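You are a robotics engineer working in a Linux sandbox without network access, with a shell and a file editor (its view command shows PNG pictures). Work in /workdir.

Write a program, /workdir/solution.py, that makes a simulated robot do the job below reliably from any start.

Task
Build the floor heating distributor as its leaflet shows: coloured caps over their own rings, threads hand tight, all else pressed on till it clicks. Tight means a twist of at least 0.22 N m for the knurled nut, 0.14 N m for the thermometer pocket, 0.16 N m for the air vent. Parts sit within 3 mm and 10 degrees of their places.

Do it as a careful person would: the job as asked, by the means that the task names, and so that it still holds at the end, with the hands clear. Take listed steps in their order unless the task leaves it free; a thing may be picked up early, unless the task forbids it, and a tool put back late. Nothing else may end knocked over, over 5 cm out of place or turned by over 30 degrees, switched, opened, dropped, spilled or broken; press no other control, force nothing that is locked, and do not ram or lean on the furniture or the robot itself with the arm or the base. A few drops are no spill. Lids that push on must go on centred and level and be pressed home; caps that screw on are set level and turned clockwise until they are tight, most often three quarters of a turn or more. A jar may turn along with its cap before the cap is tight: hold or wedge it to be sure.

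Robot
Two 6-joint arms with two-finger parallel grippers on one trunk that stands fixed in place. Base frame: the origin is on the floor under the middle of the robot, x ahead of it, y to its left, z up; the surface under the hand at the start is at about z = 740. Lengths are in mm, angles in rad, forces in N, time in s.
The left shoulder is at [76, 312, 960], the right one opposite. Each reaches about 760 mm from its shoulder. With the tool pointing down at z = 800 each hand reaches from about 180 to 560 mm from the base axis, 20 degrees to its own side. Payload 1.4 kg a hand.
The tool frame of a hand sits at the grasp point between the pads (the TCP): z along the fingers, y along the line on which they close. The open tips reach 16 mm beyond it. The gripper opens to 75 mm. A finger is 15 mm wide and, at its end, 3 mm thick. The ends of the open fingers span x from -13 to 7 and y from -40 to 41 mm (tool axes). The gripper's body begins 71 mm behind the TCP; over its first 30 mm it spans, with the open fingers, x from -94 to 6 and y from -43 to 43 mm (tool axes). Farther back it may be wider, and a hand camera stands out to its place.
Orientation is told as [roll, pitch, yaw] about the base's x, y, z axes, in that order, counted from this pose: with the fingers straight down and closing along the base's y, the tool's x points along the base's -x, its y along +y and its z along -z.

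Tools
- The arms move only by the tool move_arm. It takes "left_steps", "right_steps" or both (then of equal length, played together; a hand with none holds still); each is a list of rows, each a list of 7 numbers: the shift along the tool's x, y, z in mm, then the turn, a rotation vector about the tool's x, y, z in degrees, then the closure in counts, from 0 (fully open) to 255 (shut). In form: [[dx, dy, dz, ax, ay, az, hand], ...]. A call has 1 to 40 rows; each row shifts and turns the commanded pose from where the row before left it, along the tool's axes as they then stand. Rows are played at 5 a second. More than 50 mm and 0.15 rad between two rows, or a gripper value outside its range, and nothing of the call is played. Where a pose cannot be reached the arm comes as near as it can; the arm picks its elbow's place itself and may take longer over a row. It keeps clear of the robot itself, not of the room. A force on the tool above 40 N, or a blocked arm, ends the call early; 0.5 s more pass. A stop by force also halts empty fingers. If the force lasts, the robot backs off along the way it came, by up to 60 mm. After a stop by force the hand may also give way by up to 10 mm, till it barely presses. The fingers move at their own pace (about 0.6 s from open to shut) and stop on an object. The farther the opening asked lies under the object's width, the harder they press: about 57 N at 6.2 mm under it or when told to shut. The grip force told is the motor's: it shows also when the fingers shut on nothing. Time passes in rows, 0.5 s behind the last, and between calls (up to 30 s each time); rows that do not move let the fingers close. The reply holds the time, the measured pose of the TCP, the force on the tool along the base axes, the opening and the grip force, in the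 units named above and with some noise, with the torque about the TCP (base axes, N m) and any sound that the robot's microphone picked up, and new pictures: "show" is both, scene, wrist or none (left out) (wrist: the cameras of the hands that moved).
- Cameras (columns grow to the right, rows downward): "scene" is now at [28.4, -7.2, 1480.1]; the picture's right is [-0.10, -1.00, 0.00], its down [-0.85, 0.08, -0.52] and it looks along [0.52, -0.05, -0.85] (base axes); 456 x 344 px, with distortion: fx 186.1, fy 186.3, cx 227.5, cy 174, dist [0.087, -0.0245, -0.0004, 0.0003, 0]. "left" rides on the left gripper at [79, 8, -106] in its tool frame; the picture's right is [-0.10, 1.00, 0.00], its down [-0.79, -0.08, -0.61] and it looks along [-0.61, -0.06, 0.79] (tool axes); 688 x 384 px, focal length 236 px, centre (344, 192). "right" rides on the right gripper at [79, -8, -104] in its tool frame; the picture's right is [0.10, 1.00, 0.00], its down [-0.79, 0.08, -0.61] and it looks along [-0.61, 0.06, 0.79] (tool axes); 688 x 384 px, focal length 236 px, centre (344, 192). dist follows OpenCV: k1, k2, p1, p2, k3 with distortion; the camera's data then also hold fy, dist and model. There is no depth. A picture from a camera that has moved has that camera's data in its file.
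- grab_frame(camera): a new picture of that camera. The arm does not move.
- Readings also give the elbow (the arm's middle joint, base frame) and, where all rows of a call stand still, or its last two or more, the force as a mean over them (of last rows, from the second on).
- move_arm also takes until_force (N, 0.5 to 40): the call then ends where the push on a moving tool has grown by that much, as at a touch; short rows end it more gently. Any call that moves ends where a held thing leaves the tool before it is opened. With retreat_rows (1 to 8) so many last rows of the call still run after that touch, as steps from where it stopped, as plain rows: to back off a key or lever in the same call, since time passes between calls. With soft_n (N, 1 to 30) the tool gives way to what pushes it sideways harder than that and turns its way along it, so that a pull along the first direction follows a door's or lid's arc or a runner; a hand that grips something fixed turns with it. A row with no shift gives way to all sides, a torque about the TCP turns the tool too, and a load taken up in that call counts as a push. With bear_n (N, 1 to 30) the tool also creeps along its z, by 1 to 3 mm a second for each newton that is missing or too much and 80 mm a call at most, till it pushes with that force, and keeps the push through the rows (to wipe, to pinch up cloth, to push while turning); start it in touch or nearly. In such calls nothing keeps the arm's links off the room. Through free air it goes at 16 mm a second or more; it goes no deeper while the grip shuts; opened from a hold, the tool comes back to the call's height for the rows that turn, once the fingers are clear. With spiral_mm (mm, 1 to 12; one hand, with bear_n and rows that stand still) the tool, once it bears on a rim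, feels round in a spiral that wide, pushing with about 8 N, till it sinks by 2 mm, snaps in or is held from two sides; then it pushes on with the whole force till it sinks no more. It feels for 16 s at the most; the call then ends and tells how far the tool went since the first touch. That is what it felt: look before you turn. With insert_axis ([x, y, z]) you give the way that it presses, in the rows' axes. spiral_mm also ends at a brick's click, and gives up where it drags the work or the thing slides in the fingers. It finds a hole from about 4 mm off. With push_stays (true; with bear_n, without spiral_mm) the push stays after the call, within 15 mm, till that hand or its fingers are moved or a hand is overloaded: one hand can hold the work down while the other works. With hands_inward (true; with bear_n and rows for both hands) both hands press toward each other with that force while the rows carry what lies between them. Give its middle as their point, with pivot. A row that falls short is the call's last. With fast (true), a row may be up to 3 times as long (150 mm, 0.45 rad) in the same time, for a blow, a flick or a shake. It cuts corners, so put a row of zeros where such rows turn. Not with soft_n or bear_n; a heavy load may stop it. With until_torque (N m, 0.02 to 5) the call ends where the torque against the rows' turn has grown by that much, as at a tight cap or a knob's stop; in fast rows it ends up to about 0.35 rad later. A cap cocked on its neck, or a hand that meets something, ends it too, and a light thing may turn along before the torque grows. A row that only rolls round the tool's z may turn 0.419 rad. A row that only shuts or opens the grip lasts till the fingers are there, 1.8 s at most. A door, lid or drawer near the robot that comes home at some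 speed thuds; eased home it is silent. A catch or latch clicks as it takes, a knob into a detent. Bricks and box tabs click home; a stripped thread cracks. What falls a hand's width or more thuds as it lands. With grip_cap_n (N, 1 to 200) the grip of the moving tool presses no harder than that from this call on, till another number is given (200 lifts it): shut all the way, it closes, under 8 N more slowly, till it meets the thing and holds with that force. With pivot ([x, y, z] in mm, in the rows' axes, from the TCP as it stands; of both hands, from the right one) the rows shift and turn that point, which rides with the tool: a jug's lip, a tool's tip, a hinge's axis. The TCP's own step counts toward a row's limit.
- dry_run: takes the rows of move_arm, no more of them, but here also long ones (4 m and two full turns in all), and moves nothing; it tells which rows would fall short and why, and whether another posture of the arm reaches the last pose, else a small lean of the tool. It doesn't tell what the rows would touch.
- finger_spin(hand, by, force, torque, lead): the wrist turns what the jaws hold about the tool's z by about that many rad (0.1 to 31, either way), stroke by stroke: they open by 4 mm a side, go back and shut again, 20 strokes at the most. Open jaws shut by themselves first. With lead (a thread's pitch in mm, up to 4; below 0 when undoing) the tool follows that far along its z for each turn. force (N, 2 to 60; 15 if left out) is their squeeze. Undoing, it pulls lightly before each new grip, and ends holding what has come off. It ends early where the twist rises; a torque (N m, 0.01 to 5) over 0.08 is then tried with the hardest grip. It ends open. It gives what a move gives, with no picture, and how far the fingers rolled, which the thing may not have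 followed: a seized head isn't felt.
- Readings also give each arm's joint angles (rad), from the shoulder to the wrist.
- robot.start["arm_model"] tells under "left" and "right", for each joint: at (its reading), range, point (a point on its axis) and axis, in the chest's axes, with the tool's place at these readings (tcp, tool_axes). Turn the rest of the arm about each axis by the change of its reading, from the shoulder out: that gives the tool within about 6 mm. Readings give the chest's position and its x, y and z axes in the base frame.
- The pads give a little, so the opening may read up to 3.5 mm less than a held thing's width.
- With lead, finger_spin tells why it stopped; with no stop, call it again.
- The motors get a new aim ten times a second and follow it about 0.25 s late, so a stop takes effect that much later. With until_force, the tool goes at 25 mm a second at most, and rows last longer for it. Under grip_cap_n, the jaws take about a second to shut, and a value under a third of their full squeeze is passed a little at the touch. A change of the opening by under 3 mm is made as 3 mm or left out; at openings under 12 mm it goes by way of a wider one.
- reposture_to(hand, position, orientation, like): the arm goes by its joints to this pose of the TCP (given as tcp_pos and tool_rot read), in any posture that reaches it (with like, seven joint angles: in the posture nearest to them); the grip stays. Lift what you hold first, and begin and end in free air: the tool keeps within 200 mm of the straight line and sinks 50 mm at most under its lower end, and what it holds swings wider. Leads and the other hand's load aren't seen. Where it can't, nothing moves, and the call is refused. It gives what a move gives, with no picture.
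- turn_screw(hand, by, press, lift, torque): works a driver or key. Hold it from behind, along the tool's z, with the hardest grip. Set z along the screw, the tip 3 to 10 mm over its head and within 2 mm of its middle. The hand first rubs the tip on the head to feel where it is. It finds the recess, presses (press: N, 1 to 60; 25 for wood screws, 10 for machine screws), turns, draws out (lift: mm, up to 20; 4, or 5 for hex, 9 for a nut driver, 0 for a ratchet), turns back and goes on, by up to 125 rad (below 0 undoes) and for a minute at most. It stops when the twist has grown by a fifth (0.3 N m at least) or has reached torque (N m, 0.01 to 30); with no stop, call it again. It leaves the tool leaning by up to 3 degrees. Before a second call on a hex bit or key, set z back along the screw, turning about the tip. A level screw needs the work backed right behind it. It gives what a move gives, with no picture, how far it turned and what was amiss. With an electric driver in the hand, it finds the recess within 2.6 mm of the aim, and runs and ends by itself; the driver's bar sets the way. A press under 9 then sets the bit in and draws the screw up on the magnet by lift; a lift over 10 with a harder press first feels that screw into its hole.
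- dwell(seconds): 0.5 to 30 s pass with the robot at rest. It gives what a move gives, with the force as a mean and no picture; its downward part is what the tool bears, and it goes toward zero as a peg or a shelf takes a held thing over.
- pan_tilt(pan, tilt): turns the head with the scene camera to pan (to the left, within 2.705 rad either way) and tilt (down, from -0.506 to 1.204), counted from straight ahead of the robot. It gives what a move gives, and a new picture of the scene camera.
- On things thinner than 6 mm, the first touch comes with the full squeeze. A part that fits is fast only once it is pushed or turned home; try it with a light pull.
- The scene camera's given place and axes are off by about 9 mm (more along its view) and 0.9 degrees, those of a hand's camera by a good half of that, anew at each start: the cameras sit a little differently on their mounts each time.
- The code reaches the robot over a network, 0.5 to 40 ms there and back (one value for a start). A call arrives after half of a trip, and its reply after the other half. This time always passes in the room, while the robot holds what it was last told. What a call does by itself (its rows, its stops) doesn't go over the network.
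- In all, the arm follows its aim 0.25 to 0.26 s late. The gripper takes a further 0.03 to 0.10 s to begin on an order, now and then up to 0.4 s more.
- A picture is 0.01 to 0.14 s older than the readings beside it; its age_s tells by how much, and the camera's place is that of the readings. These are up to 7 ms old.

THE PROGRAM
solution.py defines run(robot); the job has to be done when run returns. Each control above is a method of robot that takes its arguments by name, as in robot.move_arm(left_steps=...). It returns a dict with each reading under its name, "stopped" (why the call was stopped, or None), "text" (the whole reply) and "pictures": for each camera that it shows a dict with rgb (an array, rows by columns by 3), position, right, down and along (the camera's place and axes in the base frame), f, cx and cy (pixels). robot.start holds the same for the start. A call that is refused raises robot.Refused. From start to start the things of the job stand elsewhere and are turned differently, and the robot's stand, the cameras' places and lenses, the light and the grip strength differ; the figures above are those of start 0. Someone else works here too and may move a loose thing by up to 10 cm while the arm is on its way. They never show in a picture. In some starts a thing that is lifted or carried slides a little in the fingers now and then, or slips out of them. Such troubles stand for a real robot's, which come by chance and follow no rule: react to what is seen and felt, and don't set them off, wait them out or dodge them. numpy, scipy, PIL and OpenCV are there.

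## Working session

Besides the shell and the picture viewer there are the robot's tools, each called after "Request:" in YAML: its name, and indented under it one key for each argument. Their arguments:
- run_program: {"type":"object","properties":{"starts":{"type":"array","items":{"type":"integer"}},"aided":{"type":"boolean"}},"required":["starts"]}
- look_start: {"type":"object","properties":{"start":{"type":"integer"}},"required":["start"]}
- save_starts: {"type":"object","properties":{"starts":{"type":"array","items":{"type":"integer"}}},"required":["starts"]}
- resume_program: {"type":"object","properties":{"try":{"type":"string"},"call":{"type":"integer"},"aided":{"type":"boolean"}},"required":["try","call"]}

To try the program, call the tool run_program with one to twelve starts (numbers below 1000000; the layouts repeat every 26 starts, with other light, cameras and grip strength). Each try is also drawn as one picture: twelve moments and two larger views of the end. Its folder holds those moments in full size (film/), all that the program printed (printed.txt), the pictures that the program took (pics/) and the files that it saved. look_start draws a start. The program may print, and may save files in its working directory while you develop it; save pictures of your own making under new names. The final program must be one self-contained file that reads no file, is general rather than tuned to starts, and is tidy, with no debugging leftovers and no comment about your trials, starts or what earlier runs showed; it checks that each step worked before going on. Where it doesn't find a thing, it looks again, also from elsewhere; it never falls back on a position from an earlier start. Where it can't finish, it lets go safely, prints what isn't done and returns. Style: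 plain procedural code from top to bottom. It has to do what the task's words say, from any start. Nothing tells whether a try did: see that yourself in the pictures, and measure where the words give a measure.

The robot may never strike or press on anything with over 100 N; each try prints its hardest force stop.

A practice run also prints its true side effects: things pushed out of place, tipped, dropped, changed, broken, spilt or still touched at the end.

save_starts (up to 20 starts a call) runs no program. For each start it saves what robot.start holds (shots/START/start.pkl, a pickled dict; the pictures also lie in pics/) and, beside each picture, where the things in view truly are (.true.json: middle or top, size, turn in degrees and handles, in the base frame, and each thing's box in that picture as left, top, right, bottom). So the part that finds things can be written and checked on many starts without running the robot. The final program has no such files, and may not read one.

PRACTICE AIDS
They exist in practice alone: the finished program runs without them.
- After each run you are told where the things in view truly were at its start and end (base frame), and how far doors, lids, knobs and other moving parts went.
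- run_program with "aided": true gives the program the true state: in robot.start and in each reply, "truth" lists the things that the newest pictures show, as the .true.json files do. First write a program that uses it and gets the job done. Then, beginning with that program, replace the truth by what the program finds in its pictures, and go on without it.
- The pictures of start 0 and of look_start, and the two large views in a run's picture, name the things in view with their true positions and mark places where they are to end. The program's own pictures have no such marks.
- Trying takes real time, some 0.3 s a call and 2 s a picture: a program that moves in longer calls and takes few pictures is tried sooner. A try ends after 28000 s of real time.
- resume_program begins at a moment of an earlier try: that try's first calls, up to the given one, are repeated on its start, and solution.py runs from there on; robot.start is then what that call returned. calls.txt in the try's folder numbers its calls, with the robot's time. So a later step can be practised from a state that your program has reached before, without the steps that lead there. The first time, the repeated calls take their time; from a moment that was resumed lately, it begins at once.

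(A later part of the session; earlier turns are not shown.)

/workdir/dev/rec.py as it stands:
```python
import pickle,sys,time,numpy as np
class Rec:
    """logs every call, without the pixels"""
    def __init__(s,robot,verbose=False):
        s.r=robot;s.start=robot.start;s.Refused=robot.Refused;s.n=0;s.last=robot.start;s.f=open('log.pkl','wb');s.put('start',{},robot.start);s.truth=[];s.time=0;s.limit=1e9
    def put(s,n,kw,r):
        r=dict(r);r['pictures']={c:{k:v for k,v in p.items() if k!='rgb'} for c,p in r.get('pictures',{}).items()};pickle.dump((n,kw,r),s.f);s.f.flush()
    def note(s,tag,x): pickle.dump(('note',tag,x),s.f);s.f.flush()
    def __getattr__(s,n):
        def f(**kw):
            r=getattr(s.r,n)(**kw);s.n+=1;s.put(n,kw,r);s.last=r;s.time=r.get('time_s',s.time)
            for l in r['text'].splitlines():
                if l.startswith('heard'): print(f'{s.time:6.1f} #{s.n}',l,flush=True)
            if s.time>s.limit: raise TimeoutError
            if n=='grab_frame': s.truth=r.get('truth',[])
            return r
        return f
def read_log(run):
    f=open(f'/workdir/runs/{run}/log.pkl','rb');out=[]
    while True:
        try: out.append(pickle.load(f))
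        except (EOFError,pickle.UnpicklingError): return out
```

```bash
cd /workdir; cat src/h_survey.py src/j_run.py
```

```text
# --------------------------------------------------------------------------------- looking around

# Views in the robot's base frame, for the left arm: x, y, z, heading and tilt in degrees.
SURVEY = ((450, 140, 1000, -22, 25), (450, 60, 940, -35, 15), (330, 70, 980, -15, 0), (330, 260, 980, 0, 0),
          (330, 450, 980, 10, 0), (450, 450, 980, 5, 22), (480, 300, 970, -5, 22))
# Views close to the distributor, in its frame: x, y, z, heading beyond the straight one, tilt and roll.
CLOSE_VIEWS = ((-130, 150, 200, -30, 42, 0), (-90, 100, 150, 0, 52, 0), (-150, 60, 170, 32, 45, 0), (-170, 120, 190, 0, 30, 25))
# From where a place is searched: heading beyond the straight one, and how steeply the camera looks down.
SEARCH_VIEWS = ((0, 70), (40, 55), (-40, 55), (0, 88), (0, 45), (25, 35), (-25, 35), (0, 25))


def survey(job, arm):
    """Looks over this arm's half of the table and at the distributor, which also calibrates the arm."""
    shots = []
    for place in SURVEY:
        sweep(job, arm, posture(arm, *place))
        shots.append(shoot(job, arm))
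    if not arm.sightings:
        fit_mount(arm, [shot[0] for shot in shots])
    views = [hand_view(arm, *shot) for shot in shots]
    for k in (0, 1, 6, 5, 2, 3, 4):
        locate_camera(job, arm, views[k])
        views[k].slopes = None
    for x, y, z, heading, tilt, roll in CLOSE_VIEWS if arm.agreed >= 3 else ():
        place = np.array([x, y * arm.side, z], float)
        poses = [leaning(at, heading_to(arm, at) + heading * arm.side * DEG, tilt * DEG) @ frame(turn=roll * DEG * EZ)
                 for at in place - np.outer(np.arange(0, 200, 15), np.r_[unit(place[:2] - shoulder_of(arm)[:2]), 0])]
        for T in [T for T in poses if room(arm, T) > 0.08][:1]:
            sweep(job, arm, motor_joints(arm, T)[0])
            views.append(look(job, arm))
    arm.local = np.eye(4)
    views = [place_view(job, arm, view) for view in views]
    park(job, arm)
    return views


def get_to_know(job):
    """Finds the distributor, calibrates both arms on it and finds the loose parts."""
    picture, views = job.reply['pictures']['scene'], []
    for arm in job.arms:
        sweep(job, arm, posture(arm, *PARK))
        arm.parked = True
    for arm in job.arms:
        for _ in range(3):
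            arm.stand, arm.errors, arm.sightings, arm.agreed = find_stand(picture), np.zeros(24), [], 0
            seen = survey(job, arm)
            dbg(job, 'survey', arm=arm.name, agreed=arm.agreed, fits=[round(float(getattr(v, 'fit', 0)), 2) for v in seen])  #DBG
            if arm.agreed >= 5:
                break
            picture = job.robot.grab_frame(camera='scene')['pictures']['scene']
        else:
            raise Trouble('the distributor is not found')
        views += seen
    find_parts(job, views)
    return views


def inspect(job, place, count):
    """Views of the place from several sides."""
    heights, offers = np.maximum(height_map(job), 66), []
    for arm in job.arms:
        poses = []
        for heading, steepness in SEARCH_VIEWS:
            T = leaning((0, 0, 0), heading_to(arm, place) + heading * DEG, (64 - steepness) * DEG)
            T = shifted(T, place - carry(T @ arm.mount, (0, -55, 255)))
            T = raised(T, max(0, 20 - headroom(heights, T[None], OPEN, OPEN)[1][0]))
            poses += [T] if leeway(arm, T[None])[0] > 0.03 else []
        offers.append((-min(len(poses), count), length(place - shoulder_of(arm)), arm, poses[:count]))
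    *_, arm, poses = min(offers, key=lambda offer: offer[:2])
    views = []
    for T in poses:
        reach(job, arm, T, OPEN)
        views.append(look(job, arm))
    return views


def search(job, last, views=()):
    """Looks for the parts whose places are not known: around where one was last, then all over the table."""
    grid = [np.array([x, y, 10.0]) for x in (-300, -110) for y in range(-475, 500, 190)]
    views = list(views)
    for n, place in enumerate([last, *sorted(grid, key=lambda place: length(place - last))]):
        if not missing(job):
            return
        new = inspect(job, place, 2 if n else 3)
        views += new
        if new:
            find_in_seats(job, new)
            find_parts(job, new, LIKELY + (0.15 if n else 0.08))
        dbg(job, 'search', place=place, views=len(new), missing=[part.kind.name for part in missing(job)])  #DBG
    job.searches += 1
    if missing(job) and views:
        find_parts(job, views)


def seen_at(job, views, kind, pose, spread, but=None):
    """The match and the pose of a part that is about in this pose."""
    place = middle(kind, pose)
    pieces = patches_at(job, best_views(views, place) or views, place, kind.reach + 15, kind.stuff, but)
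    pose = refine(pieces, kind, pose, spread)
    return match(pieces, kind, pose), pose


def find_in_seats(job, views):
    """Looks whether the part that is due has fallen onto its seat."""
    seat = next(seat for seat in job.seats if not seat.done)
    for part in [part for part in missing(job) if part.kind is seat.kind and seat.part is None][:1]:
        low = seat.pose[2, 3] + seat.loose
        mark, pose = max((seen_at(job, views, part.kind, raised(seat.pose, z - seat.pose[2, 3]), (1, 1, 3, 0.05, 0.05, 0.05))
                          for z in np.linspace(low, seat.mouth, 4)), key=lambda fit: fit[0])
        if mark > LIKELY + 0.15:
            part.pose = pose
            if pose[2, 3] < low + 2:
                part.seat, seat.part = seat, part


def lose(job, part, place):
    """Notes that the part is not where it was thought to be."""
    if part.arm:
        part.arm.part = None
    if part.seat:
        part.seat.part, part.seat.done = None, False
    part.pose, part.arm, part.seat, part.placed = None, None, None, False
    job.lost_at = np.r_[place[:2], 10]


def see_again(job, arm, part):
    """Looks at a lying part from near and corrects its pose."""
    view, place = look(job, arm), middle(part.kind, part.pose)
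    mark, pose = seen_at(job, [view], part.kind, part.pose, (2, 2, 0.6, 0.01, 0.01, 0.15), part)
    sunk = pose[2, 3] - part.pose[2, 3]
    own = mark  #DBG
    steep = angle(view.camera[:3, 3] - place, EZ) < 68 * DEG
    for other_mark, other, _ in identify(job, [view], [part.kind], place, part):
        if other_mark > mark + (0.18 if part.placed else 0.06 if steep else 0.14):
            mark, pose, sunk = other_mark, other, 0
    dbg(job, 'see_again', kind=part.kind.name, own=own, mark=mark, was=part.pose, pose=pose, sunk=sunk)  #DBG
    if mark < LIKELY - 0.07:
        job.empty_spots.append(place)
        lose(job, part, place)
        raise Trouble('the part is not where it was')
    part.pose = raised(pose, -sunk)
    arm.local = arm.local @ frame(-sunk * tool_pose(arm)[2, :3])


def see_hold(job, arm, view, spins=(0,)):
    """Corrects how the part sits in the fingers; tells whether it has slid.

    The picture tells little along the line of sight, so there the part stays where it was grasped, unless it has sagged."""
    kind, before = arm.part.kind, arm.hold
    own = Record(**{**vars(view), 'camera': camera_mount(arm), 'masked': np.zeros_like(view.masked)})
    pieces = [patch(own, middle(kind, before), kind.reach + 25, kind.stuff)]
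    pieces[0].others = [(solid(gripper(arm.width + 1.2)), inverse(own.camera))]
    sight, down = (spin(np.arctan2(way[0], way[2]) * EY) for way in (middle(kind, before) - own.camera[:3, 3], -tool_pose(arm)[2]))
    twist = 0.05 if kind.name == 'handle' else 0.015
    starts = [arm.grasped @ frame(turn=a * DEG * EZ) for a in spins]
    fits = [(refine(pieces, kind, T, (1.5, 0.6, 0.5, twist, 0.015, twist), sight), T) for T in starts]
    mark, arm.hold, arm.grasped = max(((match(pieces, kind, T), T, start) for T, start in fits), key=lambda fit: fit[0])
    starts = [turned(shifted(arm.hold, down @ (x, 0, z)), PADS[0][0], turn * EY)
              for x, z, turn in product((0, -5, 5), (0, -4, 5, 10), (0, -0.25, 0.25))]
    starts.sort(key=lambda T: -match(pieces, kind, T))
    fits = [refine(pieces, kind, T, (1.5, 0.8, 4, 0.04, 0.15, 0.04), down) for T in [arm.hold, before, *starts[:2]]]
    loose_mark, loose = max(((match(pieces, kind, T), T) for T in fits), key=lambda fit: fit[0])
    if loose_mark > max(mark + 0.06, LIKELY):
        arm.hold = arm.grasped = loose
    slid = length(middle(kind, arm.hold) - middle(kind, before)) > 3 or angle(arm.hold[:3, 2], before[:3, 2]) > 3 * DEG
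    dbg(job, 'see_hold', kind=kind.name, mark=mark, loose=loose_mark, before=before, hold=arm.hold, slid=slid, pose=held_pose(arm))  #DBG
    return slid


# ---------------------------------------------------------------------------------------- the job

DIRECT = 1.6  # the cost up to which a part is brought to its seat without a thought of setting it down on the way


def best_plan(job, seat):
    """The plan for the loose part that is brought to the seat most easily, or for one that is in its way."""
    plans = [new_plan(job, part, seat) for part in job.parts if part.kind is seat.kind and part.pose is not None and not part.seat]
    if not plans:
        raise Trouble('the part is not found')
    costs = [choose_grasp(job, plan).cost for plan in plans]
    if min(costs) > DIRECT:
        for plan in plans:
            add_detours(job, plan)
        costs = [choose_grasp(job, plan).cost for plan in plans]
    if min(costs) < np.inf:
        return plans[np.argmin(costs)]
    places = np.array([seat.pose[:3, 3]] + [plan.part.pose[:3, 3] for plan in plans])
    others = [(length(part.pose[:3, 3] - places).min(), part) for part in job.parts if part.pose is not None and not part.seat]
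    for distance, other in sorted(others, key=lambda item: item[0]):
        if distance < 160 and other.kind is not seat.kind and other.cleared < 2:
            plan = new_plan(job, other, next(own for own in job.seats if own.kind is other.kind and not own.done))
            add_detours(job, plan)
            if choose_grasp(job, plan).cost < np.inf:
                other.cleared += 1
                return plan
    for plan in plans:
        lose(job, plan.part, plan.part.pose[:3, 3])
    raise Trouble('the part cannot be taken')


def advance(job, seat):
    """Does the next thing that the seat needs."""
    holder = next((arm for arm in job.arms if arm.part), None)
    if holder:
        holder.makeshift |= job.plan.seat is not seat
        deliver(job, holder, job.plan)
    elif job.lost_at is not None:
        place, job.lost_at = job.lost_at, None
        search(job, place)
    elif seat.part:
        (screw_in if seat.twist else press_again)(job, seat)
    else:
        job.plan = best_plan(job, seat)
        take(job, job.plan)


def recover(job):
    """After a trouble: notes a part that has left the fingers, lets go of one that is in its seat, and lifts the hands."""
    for arm in job.arms:
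        if arm.part and arm.width < 0.5 * arm.span:
            lose(job, arm.part, tool_pose(arm)[:3, 3])
        if not arm.parked:
            try:
                if arm.part and not arm.part.seat:
                    rise(job, arm)
                else:
                    let_go(job, arm, arm.part and arm.part.seat.pose)
            except Trouble as trouble:
                print(f'While lifting the {arm.name} hand: {trouble}.')


def fill(job, seat):
    """Works on the seat till it is done; tells whether that came about."""
    job.searches = 0
    for _ in range(30):
        try:
            advance(job, seat)
        except Trouble as trouble:
            print(f'{seat.kind.name}: {trouble}.')
            dbg(job, 'trouble', text=str(trouble))  #DBG
            recover(job)
            if job.lost_at is None and any(part.kind is seat.kind for part in missing(job)):
                job.lost_at = seat.pose[:3, 3] - 150 * EX
        if seat.done:
            seat.part.pose = seat.pose
            dbg(job, 'done', kind=seat.kind.name)  #DBG
        if seat.done or job.searches >= 3:
            break
    return seat.done


def clear_hands(job):
    """Sets down what a hand still holds and parks both arms."""
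    for arm in job.arms * 3:
        try:
            if arm.part:
                arm.makeshift = True
                deliver(job, arm, job.plan)
            if not arm.part:
                park(job, arm)
        except Trouble:
            recover(job)


def new_job(robot):
    seats = leaflet()
    parts = [Record(kind=seat.kind, pose=None, arm=None, seat=None, placed=False, failed=[], cleared=0) for seat in seats]
    job = Record(robot=robot, arms=[new_arm('left', 1), new_arm('right', -1)], seats=seats, parts=parts, plan=None,
                 lost_at=None, searches=0, empty_spots=[], clicked=False, grey=np.zeros(3))
    take_readings(job, robot.start)
    for arm in job.arms:
        arm.command = arm.read
    return job


def run(robot):
    job = new_job(robot)
    try:
        views = get_to_know(job)
        dbg(job, 'found', parts=[(part.kind.name, part.pose, getattr(part, 'mark', 0)) for part in job.parts], arms=[vars(arm) for arm in job.arms])  #DBG
        search(job, np.array([-200.0, 0, 10]), views)
        del views
        for seat in job.seats:
            if not fill(job, seat):
                break
    except Trouble as trouble:
        print(f'Stopped: {trouble}.')
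    clear_hands(job)
    left = [seat.kind.name for seat in job.seats if not seat.done]
    print('Not done: ' + ', '.join(left) + '.' if left else 'The distributor is built.')
```

```bash
cd /workdir; cat src/i_skills.py
```

```text
# ------------------------------------------------------------------------ taking and setting down

def close_on(job, arm, tool, width):
    """Comes down with open jaws to this pose of the tool and shuts them on something of this width."""
    aim = steer(job, arm, tool, (14, 5, 0))
    if length((tool_pose(arm) - tool)[:3, 3]) > 1.5:
        glide(job, arm, aim)
    dbg(job, 'close_on', miss=change(tool, tool_pose(arm)), tool=tool)  #DBG
    if length((tool_pose(arm) - tool)[:3, 3]) > 5:
        raise Trouble('the fingers are held up')
    play(job, arm, [0])
    check_grip(arm, width)


def check_grip(arm, width):
    if abs(arm.width + 1.2 - width) > 4:
        raise Trouble(f'the jaws closed to {arm.width:.0f} mm on a part of {width:.0f} mm')


def take(job, plan):
    """Picks the part up from where it lies."""
    part, grasp = plan.part, choose_grasp(job, plan)
    for _ in range(4):
        if grasp.cost == np.inf:
            raise Trouble('the part cannot be taken')
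        arm, earlier = grasp.arm, grasp
        dbg(job, 'grasp', kind=part.kind.name, arm=arm.name, cost=grasp.cost, awkward=grasp.awkward, makeshift=grasp.makeshift, tool=grasp.tool, width=grasp.width, pose=part.pose)  #DBG
        reach(job, arm, raised(grasp.tool, HOVER), grasp.opening)
        see_again(job, arm, part)
        grasp = choose_grasp(job, plan, near=earlier)
        if grasp.cost < np.inf and grasp.arm is arm and grasp.opening == earlier.opening:
            step = change(earlier.tool, grasp.tool)
            if length(step[:3]) < 8 and length(step[3:]) < 0.2:
                break
    else:
        raise Trouble('the part is not seen clearly')
    arm.opening = grasp.opening
    part.failed.append(grasp.tool)
    glide(job, arm, raised(grasp.tool, HOVER - 8), rest=0)
    close_on(job, arm, grasp.tool, grasp.width)
    miss = change(grasp.tool, tool_pose(arm))
    arm.hold = arm.grasped = nudge(-miss * (1, 0, 1, 0, 1, 0)) @ inverse(grasp.tool) @ part.pose
    arm.part, arm.span, arm.makeshift, arm.taken_from = part, grasp.width, grasp.makeshift, part.pose
    part.arm, part.pose = arm, None
    rise(job, arm)
    part.failed.pop()
    see_hold(job, arm, look(job, arm), (0, 15, 30, -15) if part.kind.name == 'pocket' else (0,))


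def let_go(job, arm, pose=None):
    """Opens the jaws and lifts the hand; a part that it held stays in this pose."""
    if arm.part:
        arm.part.arm, arm.part.pose, arm.part = None, pose, None
    play(job, arm, [arm.opening])
    rise(job, arm)


def set_down(job, arm, pose):
    """Sets the held part down in this pose, unless it has slid in the fingers on the way."""
    part = arm.part
    dbg(job, 'set_down', kind=part.kind.name, pose=pose)  #DBG
    reach(job, arm, raised(pose, 25) @ inverse(arm.hold))
    if not see_hold(job, arm, look(job, arm)):
        tool = pose @ inverse(arm.hold)
        glide(job, arm, raised(steer(job, arm, tool, (10, 3)), -1), pace=2)
        let_go(job, arm, shifted(pose, (held_pose(arm) - pose)[:3, 3] * (1, 1, 0)))
        part.placed = not arm.makeshift
        see_again(job, arm, part)


# --------------------------------------------------------------------------------- filling a seat

# Where a part feels for its way in, one after another: mm beyond the seat's axis as the hand sees it, and to the left.
AIMS = ((-1, 0), (-1, 0), (0.8, 0), (-2.6, 0), (-1, 1.2), (-1, -1.2), (2.4, 0), (-4.2, 0), (0.8, 1.2), (0.8, -1.2))


def axis_of(job, view, seat):
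    """Where the seat's mouth is seen: on the part that bears it, if there is one."""
    mouth = np.r_[seat.pose[:2, 3], seat.mouth]
    bases = [other.part for other in job.seats if other.done and other.pose[1, 3] == seat.pose[1, 3]][:1]
    for base in bases:
        mark, pose = seen_at(job, [view], base.kind, base.seat.pose, (0.4, 0.4, 1, 0.008, 0.008, 0.2), base)
        dbg(job, 'axis_of', kind=base.kind.name, mark=mark, pose=pose)  #DBG
        if mark > LIKELY:
            return np.r_[carry(pose @ inverse(base.seat.pose), mouth)[:2], seat.mouth]
    return mouth


def feel_down(job, arm, seat, aim):
    """Lowers the held part from its seat's mouth, where aim has the tool, as long as it follows; tells whether it went in."""
    stop = seat.pose[2, 3] + seat.loose
    for height in np.maximum(np.arange(seat.mouth - 6, stop - 7, -6), stop - 2):
        glide(job, arm, raised(aim, height - seat.mouth), pace=2)
        x, y, z = held_pose(arm)[:3, 3] - (*seat.pose[:2, 3], 0)
        dbg(job, 'feel', height=height, foot=np.array([x, y, z]), force=arm.force)  #DBG
        if z > height + 3.6 or np.hypot(x, y) > 4:
            break
    return z < seat.mouth - 2.8 and np.hypot(x, y) < 4


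def wriggle(job, arm, seat):
    """Works a part that has begun to go in down to its stop; tells whether it got there."""
    pose = held_pose(arm)
    tool = frame((*seat.pose[:2, 3], pose[2, 3]), spin(np.cross(pose[:3, 2], EZ)) @ pose[:3, :3]) @ inverse(arm.hold)
    stop, pad = seat.pose[2, 3] + seat.loose, carry(tool, PADS[0][0])
    turns = [T for T in (turned(tool, seat.pose[:3, 3], a * DEG * EZ) for a in (0, 4, 0, -4, 0, 0)) if room(arm, T) > 0]
    play(job, arm, [q for T in turns for q in [pushing(arm, T, pad, 6)] * 2])
    glide(job, arm, raised(tool, stop - 1 - pose[2, 3]), pace=5)
    dbg(job, 'wriggle', was=pose[:3, 3], foot=held_pose(arm)[:3, 3])  #DBG
    return held_pose(arm)[2, 3] < stop + 2.5


def put_in(job, arm, seat, pose):
    """Brings the held part to its seat and feels for the way in; tells whether it is in."""
    def tool_at(place):
        return frame(place, pose[:3, :3]) @ inverse(arm.hold)

    dbg(job, 'put_in', kind=seat.kind.name, arm=arm.name, tool=tool_at(pose[:3, 3]))  #DBG
    reach(job, arm, tool_at((*pose[:2, 3], seat.clear + 12)))
    job.clicked = False
    for along, across in AIMS:
        view = look(job, arm)
        if see_hold(job, arm, view):
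            return False
        away = np.r_[unit(tool_pose(arm)[:2, 2]), 0]
        mouth = axis_of(job, view, seat)
        foot_point = arm.hold[:3, 3]
        if seat.clear > seat.mouth and held_pose(arm)[2, 3] > seat.clear:
            steer(job, arm, tool_at(mouth), (seat.clear - seat.mouth + 4,), foot_point)
        aim = steer(job, arm, tool_at(mouth + along * away + across * np.cross(EZ, away)), (8, 4.5, 2.5), foot_point)
        dbg(job, 'aimed', along=along, across=across, mouth=mouth, foot=held_pose(arm)[:3, 3])  #DBG
        if feel_down(job, arm, seat, aim):
            if held_pose(arm)[2, 3] < seat.pose[2, 3] + seat.loose + 1 or wriggle(job, arm, seat) or seat.clicks:
                return True
        glide(job, arm, raised(aim, 4), pace=4, rest=0)
        glide(job, arm, raised(tool_at(mouth), seat.clear - seat.mouth + 12))
    arm.makeshift = True
    raise Trouble('the part does not go in')


def push(job, arm, tool, point, forces):
    """Pushes down with one force after another till something clicks, and eases off; tells whether the part gave way."""
    free = motor_joints(arm, tool)[0]
    for force in forces:
        aim = pushing(arm, tool, point, force)
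        stop = play(job, arm, swing(arm, aim_of(arm), aim, 14), rest=2, expected=('blocked', 'force'))
        dbg(job, 'push', force=force, read=arm.force, moved=(tool_pose(arm) - tool)[:3, 3], lag=(aim_of(arm) - arm.q) / DEG, stop=stop, clicked=job.clicked)  #DBG
        gave_way = length(arm.q - free) > 0.02 + 0.6 * length(aim - free)
        if stop or gave_way or job.clicked:
            break
    play(job, arm, swing(arm, aim_of(arm), free, 18))
    return gave_way


def press_home(job, arm, seat, tool):
    """Presses the gripped part on till it clicks; tells whether it is fast."""
    point = np.r_[seat.pose[:2, 3], carry(tool, PADS[0][0])[2]]
    if push(job, arm, tool, point, (5, 10, 15, 19, 23, 27, 31, 35) if seat.clicks else (6,)):
        return False
    return job.clicked or not seat.clicks or not push(job, arm, tool, point, (-4,))


def check_seat(job, arm, seat):
    """Looks at the part in its seat; tells how far it stands above its place."""
    part = seat.part
    for views in (lambda: [look(job, arm)], lambda: inspect(job, middle(part.kind, seat.pose), 2)):
        views = views()
        fits = [seen_at(job, views, part.kind, raised(seat.pose, by), (1, 1, 2, 0.02, 0.02, 0.3), part) for by in (0, 4.5) if views]
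        mark, pose = max(fits, key=lambda fit: fit[0], default=(0, None))
        dbg(job, 'check_seat', kind=part.kind.name, mark=mark, off=None if pose is None else change(seat.pose, pose))  #DBG
        if mark > LIKELY - 0.1:
            return pose[2, 3] - seat.pose[2, 3]
    lose(job, part, seat.pose[:3, 3])
    raise Trouble('the part is not in its seat')


def deliver(job, arm, plan):
    """Puts the held part into its seat if it is held well for that, and else down where it can be taken better."""
    seat, part = plan.seat, plan.part
    cost, pose = (np.inf, None) if arm.makeshift else choose_seating(arm, plan)
    if cost > DIRECT and plan.spots is None:
        add_detours(job, plan)
    other_cost, place = (np.inf, None) if plan.spots is None else choose_place(arm, plan)
    dbg(job, 'deliver', seat=cost, place=other_cost)  #DBG
    if cost == np.inf or other_cost < cost:
        set_down(job, arm, arm.taken_from if place is None else place)
    elif put_in(job, arm, seat, pose):
        part.seat, seat.part = seat, part
        tool = frame((*seat.pose[:2, 3], held_pose(arm)[2, 3]), pose[:3, :3]) @ inverse(arm.hold)
        fast = not seat.twist and press_home(job, arm, seat, tool)
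        let_go(job, arm, raised(seat.pose, 0 if fast else seat.loose))
        seat.done = check_seat(job, arm, seat) < 3 and fast


def grip_in_seat(job, arm, seat, tool, width, opening):
    arm.opening = opening
    reach(job, arm, raised(tool, HOVER - 10), opening)
    check_seat(job, arm, seat)
    reach(job, arm, raised(tool, HOVER - 10))
    close_on(job, arm, tool, width)


def press_again(job, seat):
    """Takes a new and steep hold of a part that sits in its seat, and presses it home."""
    holds, heights, offers = holds_of(seat.kind), height_map(job, (seat.part,)), []
    for arm in job.arms:
        k, tools, cost = seatings(arm, heights, seat, holds.tool, holds.width, holds.opening)
        offers += [(c + holds.cost[j] + 2 * (1 + T[2, 2]), arm, j, T) for c, j, T in zip(cost, k, tools) if c < np.inf]
    if not offers:
        raise Trouble('the seat is out of reach')
    _, arm, k, tool = min(offers, key=lambda offer: offer[0])
    grip_in_seat(job, arm, seat, raised(tool, seat.loose), holds.width[k], holds.opening[k])
    job.clicked = False
    fast = press_home(job, arm, seat, raised(tool, seat.loose))
    let_go(job, arm)
    seat.done = check_seat(job, arm, seat) < 3 and fast


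# ---------------------------------------------------------------------------------------- threads

RESERVE = 10 * DEG  # of a stroke, for the last twist


def choose_stroke(job, seat):
    """The arm and hold that turn the part farthest at a time: the tool's pose at no turn, and the stroke's ends."""
    holds, heights, best = holds_of(seat.kind), height_map(job, (seat.part,)), Record(gain=-np.inf)
    turns = np.arange(-110, 111, 5) * DEG
    spun = seat.pose @ np.array([frame(turn=a * EZ) for a in turns])
    upright = (holds.tool[:, 2, 2] < -0.25) & (holds.tool[:, 2, 0] <= 0) & (abs(holds.tool[:, 2, 1]) < 0.01)
    for arm, k in product(job.arms, np.flatnonzero(upright)):
        cost = awkwardness(arm, heights, spun @ holds.tool[k], holds.width[k], holds.opening[k], 10)
        for steps in range(32, 4, -1):
            worst = np.lib.stride_tricks.sliding_window_view(cost, steps + 1).max(1)
            stroke = steps * 5 * DEG - RESERVE
            flats = 60 * DEG if seat.kind.name == 'pocket' and stroke > 59 * DEG else 0
            stroke = flats * int(stroke / flats + 0.01) if flats else stroke
            gain = np.log(stroke) - worst.min() - holds.cost[k] + 0.3 * bool(flats)
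            if gain > best.gain:
                start = turns[worst.argmin() + steps]
                best = Record(gain=gain, arm=arm, tool=seat.pose @ holds.tool[k], width=holds.width[k], opening=holds.opening[k],
                              start=start, end=start - stroke, flats=flats)
    if best.gain == -np.inf:
        raise Trouble('the seat is out of reach')
    return best


def turn_of(arm):
    """How far the tool, with level jaws, is turned about the upright."""
    jaw = tool_pose(arm)[:3, 1]
    return np.arctan2(-jaw[0], jaw[1])


def twist_on(arm, seat):
    """The torque with which the part in the seat resists a clockwise turn."""
    lever = (tool_pose(arm) - seat.pose)[:3, 3] @ foot(arm)[:3, :3]
    return arm.torque[2] + np.cross(lever, arm.force)[2] / 1000


def screw_in(job, seat):
    """Turns the part in the seat clockwise, stroke by stroke, till it is tight."""
    stroke, axis = choose_stroke(job, seat), seat.pose[:3, 3]
    arm, point = stroke.arm, carry(stroke.tool, PADS[0][0])
    dbg(job, 'stroke', arm=arm.name, start=stroke.start / DEG, end=stroke.end / DEG, tool=stroke.tool, gain=stroke.gain)  #DBG

    def arc(a, b, pace, force=0):
        turns = np.linspace(a, b, int(np.ceil(abs(b - a) / (pace * DEG) + 0.01)) + 1)[1:]
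        return [pushing(arm, turned(stroke.tool, axis, turn * EZ), np.r_[axis[:2], point[2]], force) for turn in turns]

    def is_tight():
        """Twists on by degrees; tells whether the part then resists with a good deal more than what is asked."""
        start, twists = turn_of(arm), []
        for turn in start - np.arange(1, 8) * RESERVE / 7:
            play(job, arm, arc(turn, turn, 8), rest=2)
            twists.append(twist_on(arm, seat))
            if twists[-1] > seat.twist + 0.15:
                break
        dbg(job, 'tight', twists=np.round(twists, 2), turned=(start - turn_of(arm)) / DEG)  #DBG
        play(job, arm, arc(turn_of(arm), turn_of(arm), 8), rest=0)
        return twists[-1] > seat.twist + 0.15 or np.median(twists[-3:]) > seat.twist + 0.08

    grip_in_seat(job, arm, seat, turned(stroke.tool, axis, (stroke.start + stroke.end) / 2 * EZ), stroke.width, stroke.opening)
    total, tight = 0, False
    for _ in range(int(1800 * DEG / (stroke.start - stroke.end)) + 3):
        start = turn_of(arm)
        fast = np.clip(start - (900 * DEG - total), stroke.end, start)
        turns = arc(start, fast, 8, 2) + arc(fast, stroke.end, 4, 2)
        stop = play(job, arm, turns, rest=0, expected=('torque',), until_torque=seat.twist + 0.04)
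        total += start - turn_of(arm)
        dbg(job, 'turned', total=total / DEG, twist=twist_on(arm, seat), stop=bool(stop), width=arm.width, pad=carry(tool_pose(arm), PADS[0][0]), force=arm.force)  #DBG
        tight = (stop or twist_on(arm, seat) > seat.twist) and is_tight()
        if tight:
            break
        here, start = turn_of(arm), stroke.start
        if stroke.flats:
            start = here + stroke.flats * np.floor((start + 4 * DEG - here) / stroke.flats)
        back = arc(here, start, 8)
        play(job, arm, [*arc(here, here, 8), arm.opening, *back, back[-1], 0], rest=0)
        check_grip(arm, stroke.width)
    let_go(job, arm)
    seat.done = check_seat(job, arm, seat) < 2.2 and tight
```

```bash
cd /workdir/dev; cat build.py tail.py sub.py x1.py lib.py; ls; ls ../runs | sed 's/_start.*//' | sort | uniq -c
```

```text
"""build.py final | dev [extra.py]"""
import glob,sys,re
def source(dev):
    out=[]
    for f in sorted(glob.glob('/workdir/src/[a-y]_*.py')):
        for l in open(f).read().splitlines():
            if l.endswith('#DBG'):
                if dev: out.append(l)
            elif l.endswith('#FIN'):
                if not dev: out.append(l[:-4].rstrip())
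            else: out.append(l)
    return '\n'.join(out)+'\n'
if __name__=='__main__':
    s=source(sys.argv[1]=='dev')
    if sys.argv[1]=='dev': s+=open('/workdir/dev/rec.py').read()+open('/workdir/dev/tail.py').read()+''.join(open(f).read() for f in sys.argv[2:])
    compile(s,'solution.py','exec');open('/workdir/solution.py','w').write(s);print(len(s.splitlines()),'lines')

import os,traceback
np.set_printoptions(precision=2,suppress=True,linewidth=250)
def short(n):
    for k,v in (('insert','insert'),('nut','nut'),('pocket','pocket'),('dial','dial'),('air vent','vent'),('vent cap','tip'),('red','red'),('green','green'),('blue','blue'),('yellow','yellow'),('handle','handle')):
        if k in n: return v
    return n
def brief(v):
    if isinstance(v,np.ndarray) and v.shape==(4,4): return f'{v[:3,3].round(1)}t{np.degrees(np.arccos(np.clip(v[2,2],-1,1))):.0f}h{np.degrees(np.arctan2(v[1,2],v[0,2])):.0f}'
    if isinstance(v,(float,np.floating)): return f'{v:.2f}'
    return str(v)
def truths(job):
    off=np.r_[np.round((inverse(job.arms[0].stand)[:2,3]-(40,35))/50)*50+(40,35),749]
    return [(short(t['name']),np.array(t['centre'])-off,t.get('tilt'),t.get('yaw')) for t in job.robot.truth]
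def dbg(job,tag,**kw):
    r=job.robot
    if not hasattr(r,'note'): return
    r.note(tag,dict(kw,call=r.n,t=r.time))
    if tag in('look','travel') and not (tag=='travel' and (length(kw['miss'][:3])>4 or kw['legs']>1)): return
    if tag=='found':
        for n,P,m in kw['parts']: print('   ',n,brief(P),'%.2f'%m)
        return
    line=' '.join(f'{k}={brief(v)}' for k,v in kw.items() if not(tag=='see_hold' and k in('before','hold')) and not(tag=='close_on' and k=='tool'))
    if tag=='see_hold': line+=f" d={middle(KINDS[kw['kind']],kw['hold'])-middle(KINDS[kw['kind']],kw['before'])} a={angle(kw['hold'][:3,2],kw['before'][:3,2])/DEG:.1f}"
    if tag in('see_hold','see_again','check_seat','axis_of'):
        k=KINDS[kw['kind']];P=kw.get('pose') if tag!='check_seat' else next(s for s in job.seats if s.kind is k and not s.done).pose
        c=[(length(x-middle(k,P)),x,t,y) for n,x,t,y in truths(job) if n==k.name]
        if c: d,x,t,y=min(c,key=lambda c:c[0]);line+=f' TRUE-EST={(x-middle(k,P)).round(1)} t{t} y{y}'
    print(f'{r.time:6.1f} #{r.n} {tag}',line,flush=True)
main=run
def run(robot):
    sys.stdout=open('out.txt','w');robot=Rec(robot);t0=time.time()
    try: main(robot)
    except Exception: traceback.print_exc(file=sys.stdout)
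    print('END',robot.time,'real',round(time.time()-t0),'cpu',round(time.process_time()),flush=True)

import json
def layout_of(robot):
    if 'truth' not in robot.start: return robot.r.layout
    mine={tuple(t['centre']) for t in robot.start['truth']}
    return max(range(26),key=lambda s:len(mine&{tuple(t['centre']) for t in json.load(open(f'/workdir/shots/{s}/pics/000_scene.true.json'))['things']}))
def main(robot):
    job=new_job(robot);L=layout_of(robot);print('layout',L);robot.limit=LIMIT;want=SUB[L];job.L=L
    job.seats=[job.seats[k] for k in want]+[s for k,s in enumerate(job.seats) if k not in want]
    views=get_to_know(job)
    dbg(job,'found',parts=[(p.kind.name,p.pose,getattr(p,'mark',0)) for p in job.parts],arms=[vars(a) for a in job.arms])
    search(job,np.array([-200.,0,10]),views);del views
    for seat in job.seats[:len(want)]:
        if not fill(job,seat): break
    clear_hands(job)
LIMIT=620
A,B,C=[12,14,16],[13,15,16],[0,1,4,8]
SUB={3:A,2:A,14:A,19:A,12:B,0:B,18:B,7:B,1:C,4:C,9:C,5:C}
push0=push
def push(job,arm,tool,point,forces):
    if job.L==9 and forces==(6,): forces=(5,10,15,19,23,27,31,35)
    return push0(job,arm,tool,point,forces)
import re,glob,pickle,sys,os,time,json
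for _f in sorted(glob.glob('/workdir/src/[a-y]_*.py')): exec(compile(re.sub('.*#FIN','',open(_f).read()),_f,'exec'))
exec(open('/workdir/dev/rec.py').read());exec(open('/workdir/dev/tail.py').read())
np.set_printoptions(precision=2,suppress=True,linewidth=200)
def sheet(ims,cols,out='/workdir/v/a.png'):
    w=max(i.shape[1] for i in ims);h=max(i.shape[0] for i in ims)
    W=np.zeros((h*((len(ims)+cols-1)//cols),w*cols,3),np.uint8)
    for k,im in enumerate(ims): W[(k//cols)*h:(k//cols)*h+im.shape[0],(k%cols)*w:(k%cols)*w+im.shape[1]]=im
    cv2.imwrite(out,W[:,:,::-1])
def draw(view,items=(),sc=1,txt='',at=None,half=None,rot=True):
    rgb=view if isinstance(view,np.ndarray) else view.rgb;o=np.zeros(2)
    if at is not None:
        half=np.broadcast_to(half,2);o=np.round(at)-half;rgb=cv2.getRectSubPix(rgb,tuple(int(x) for x in 2*half+1),tuple(map(float,np.round(at))))
    im=cv2.resize(rgb,None,fx=sc,fy=sc,interpolation=cv2.INTER_CUBIC)
    for uv,col in items:
        for u in uv: cv2.circle(im,tuple(((u-o+.5)*sc-.5).round().astype(int)),0 if sc<5 else 1,col,-1)
    if rot: im=im[::-1,::-1].copy()
    if txt: cv2.putText(im,txt,(3,13),0,.45,(0,0,0),3);cv2.putText(im,txt,(3,13),0,.45,(255,255,0),1)
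    return im
def load(run): return pickle.load(open(f'/workdir/runs/{run}/log.pkl','rb'))
def truth_all(s):
    seen={}
    for c in ['scene','left','right']:
        for t in json.load(open(f'/workdir/shots/{s%26}/pics/000_{c}.true.json'))['things']: seen[(t['name'],tuple(t['centre']))]=t
    return list(seen.values())
STAND={0:(690,-65),1:(640,-15),2:(590,35),3:(690,-115),4:(640,85),5:(690,-15),6:(640,35),7:(640,-65),8:(690,-65),9:(640,-65),10:(690,-115),11:(590,35),12:(640,35),13:(640,-65),14:(640,-15),15:(640,85),16:(590,-65),17:(690,-65),18:(590,85),19:(640,-115),20:(590,-65),21:(640,35),22:(690,-65),24:(640,35)}
NAMES=['insert']*4+['nut']*4+list(COLOURS)+['pocket','vent','dial','tip','handle']
def parts(): return [Record(kind=KINDS[n],pose=None,arm=None,mark=0,seat=None,placed=False,failed=[],cleared=0) for n in NAMES]
def looks(run):
    """call number -> Record(view as the program had it, notes that followed, truth)"""
    from PIL import Image
    L=read_log(run);files=[f for f in sorted(glob.glob(f'/workdir/runs/{run}/pics/*.png'),key=lambda f:int(os.path.basename(f).split('_')[0])) if not os.path.basename(f).startswith('000')]
    n=-1;k=0;out={};last=None
    for x in L:
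        if x[0]=='note':
            if last is not None and x[2]['call']==last.n: last.notes.append((x[1],x[2]))
            continue
        n+=1
        if x[0]=='grab_frame' and k<len(files):
            last=out[n]=Record(n=n,file=files[k],pic=x[2]['pictures'][x[1]['camera']],notes=[],truth=x[2].get('truth',[]),cam=x[1]['camera'],run=run);k+=1
    return out
def view_of(l):
    from PIL import Image
    note=next(v for t,v in l.notes if t=='look');v=new_view(dict(l.pic,rgb=np.array(Image.open(l.file).convert('RGB'))))
    v.masked=cover(v,gripper(note['width']),inverse(note['mount']),3);v.camera=note['tool']@note['mount'];v.tool=note['tool'];v.mount=note['mount'];v.width=note['width']
    v.grey=grey_of(v,np.float32([5,5,5]));return v
def true_of(l,name):
    off=np.r_[STAND[int(l.run.split('start')[1])%26],749]
    return [(np.array(t['centre'])-off,t.get('tilt'),t.get('yaw'),t) for t in l.truth if short(t['name'])==name]
def show(l,v,kind,poses,sc=5,half=45,txt=''):
    at=project(v,carry(inverse(v.camera),middle(kind,poses[0])))
    return draw(v,[(outline(Record(**{**vars(v),'masked':v.masked*False}),kind.shape,inverse(v.camera)@P).uv,c) for P,c in zip(poses,((255,0,0),(0,255,255),(255,255,0)))],sc,f'{l.run[4:]} #{l.n} '+txt,at,half)
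__pycache__
all.pkl
arm.py
ba.pkl
base.py
build.py
cal1.pkl
cal10.pkl
cal11.pkl
cal2.pkl
cal3.pkl
cal4.pkl
cal5.pkl
cal6.pkl
cal7.pkl
cal8.pkl
cal9.pkl
calls.py
cam.py
cams.pkl
close.pkl
col.pkl
data.py
ex.py
f1.py
f2.py
f3.py
f4.py
fake.py
found0.pkl
found1.pkl
found10.pkl
found11.pkl
found2.pkl
found3.pkl
found4.pkl
found5.pkl
found6.pkl
found7.pkl
found8.pkl
found9.pkl
g1.py
geo.py
gt.pkl
kin0.py
lib.py
mkdata.py
models.py
mont.py
mounts.pkl
o1
o2
p1.py
p10.py
p2.py
p3.py
p4.py
p5.py
p6.py
p7.py
p8.py
p9.py
probe.npy
q.py
rec.py
src_v1
src_v2
sub.py
summ.py
survey.pkl
sv
t1.py
t10.py
t11.py
t12.py
t13.py
t14.py
t15.py
t16.py
t17.py
t18.py
t19.py
t2.py
t20.py
t21.py
t22.py
t23.py
t24.py
t25.py
t26.py
t27.py
t28.py
t29.py
t3.py
t30.py
t31.py
t32.py
t4.py
t5.py
t6.py
t7.py
t8.py
t9.py
t9b.py
tail.py
x1.py
      4 007
      1 008
     12 009
      1 010
      1 011
      1 012
      1 013
      1 014
      1 015
     11 016
     12 017
     12 018
```

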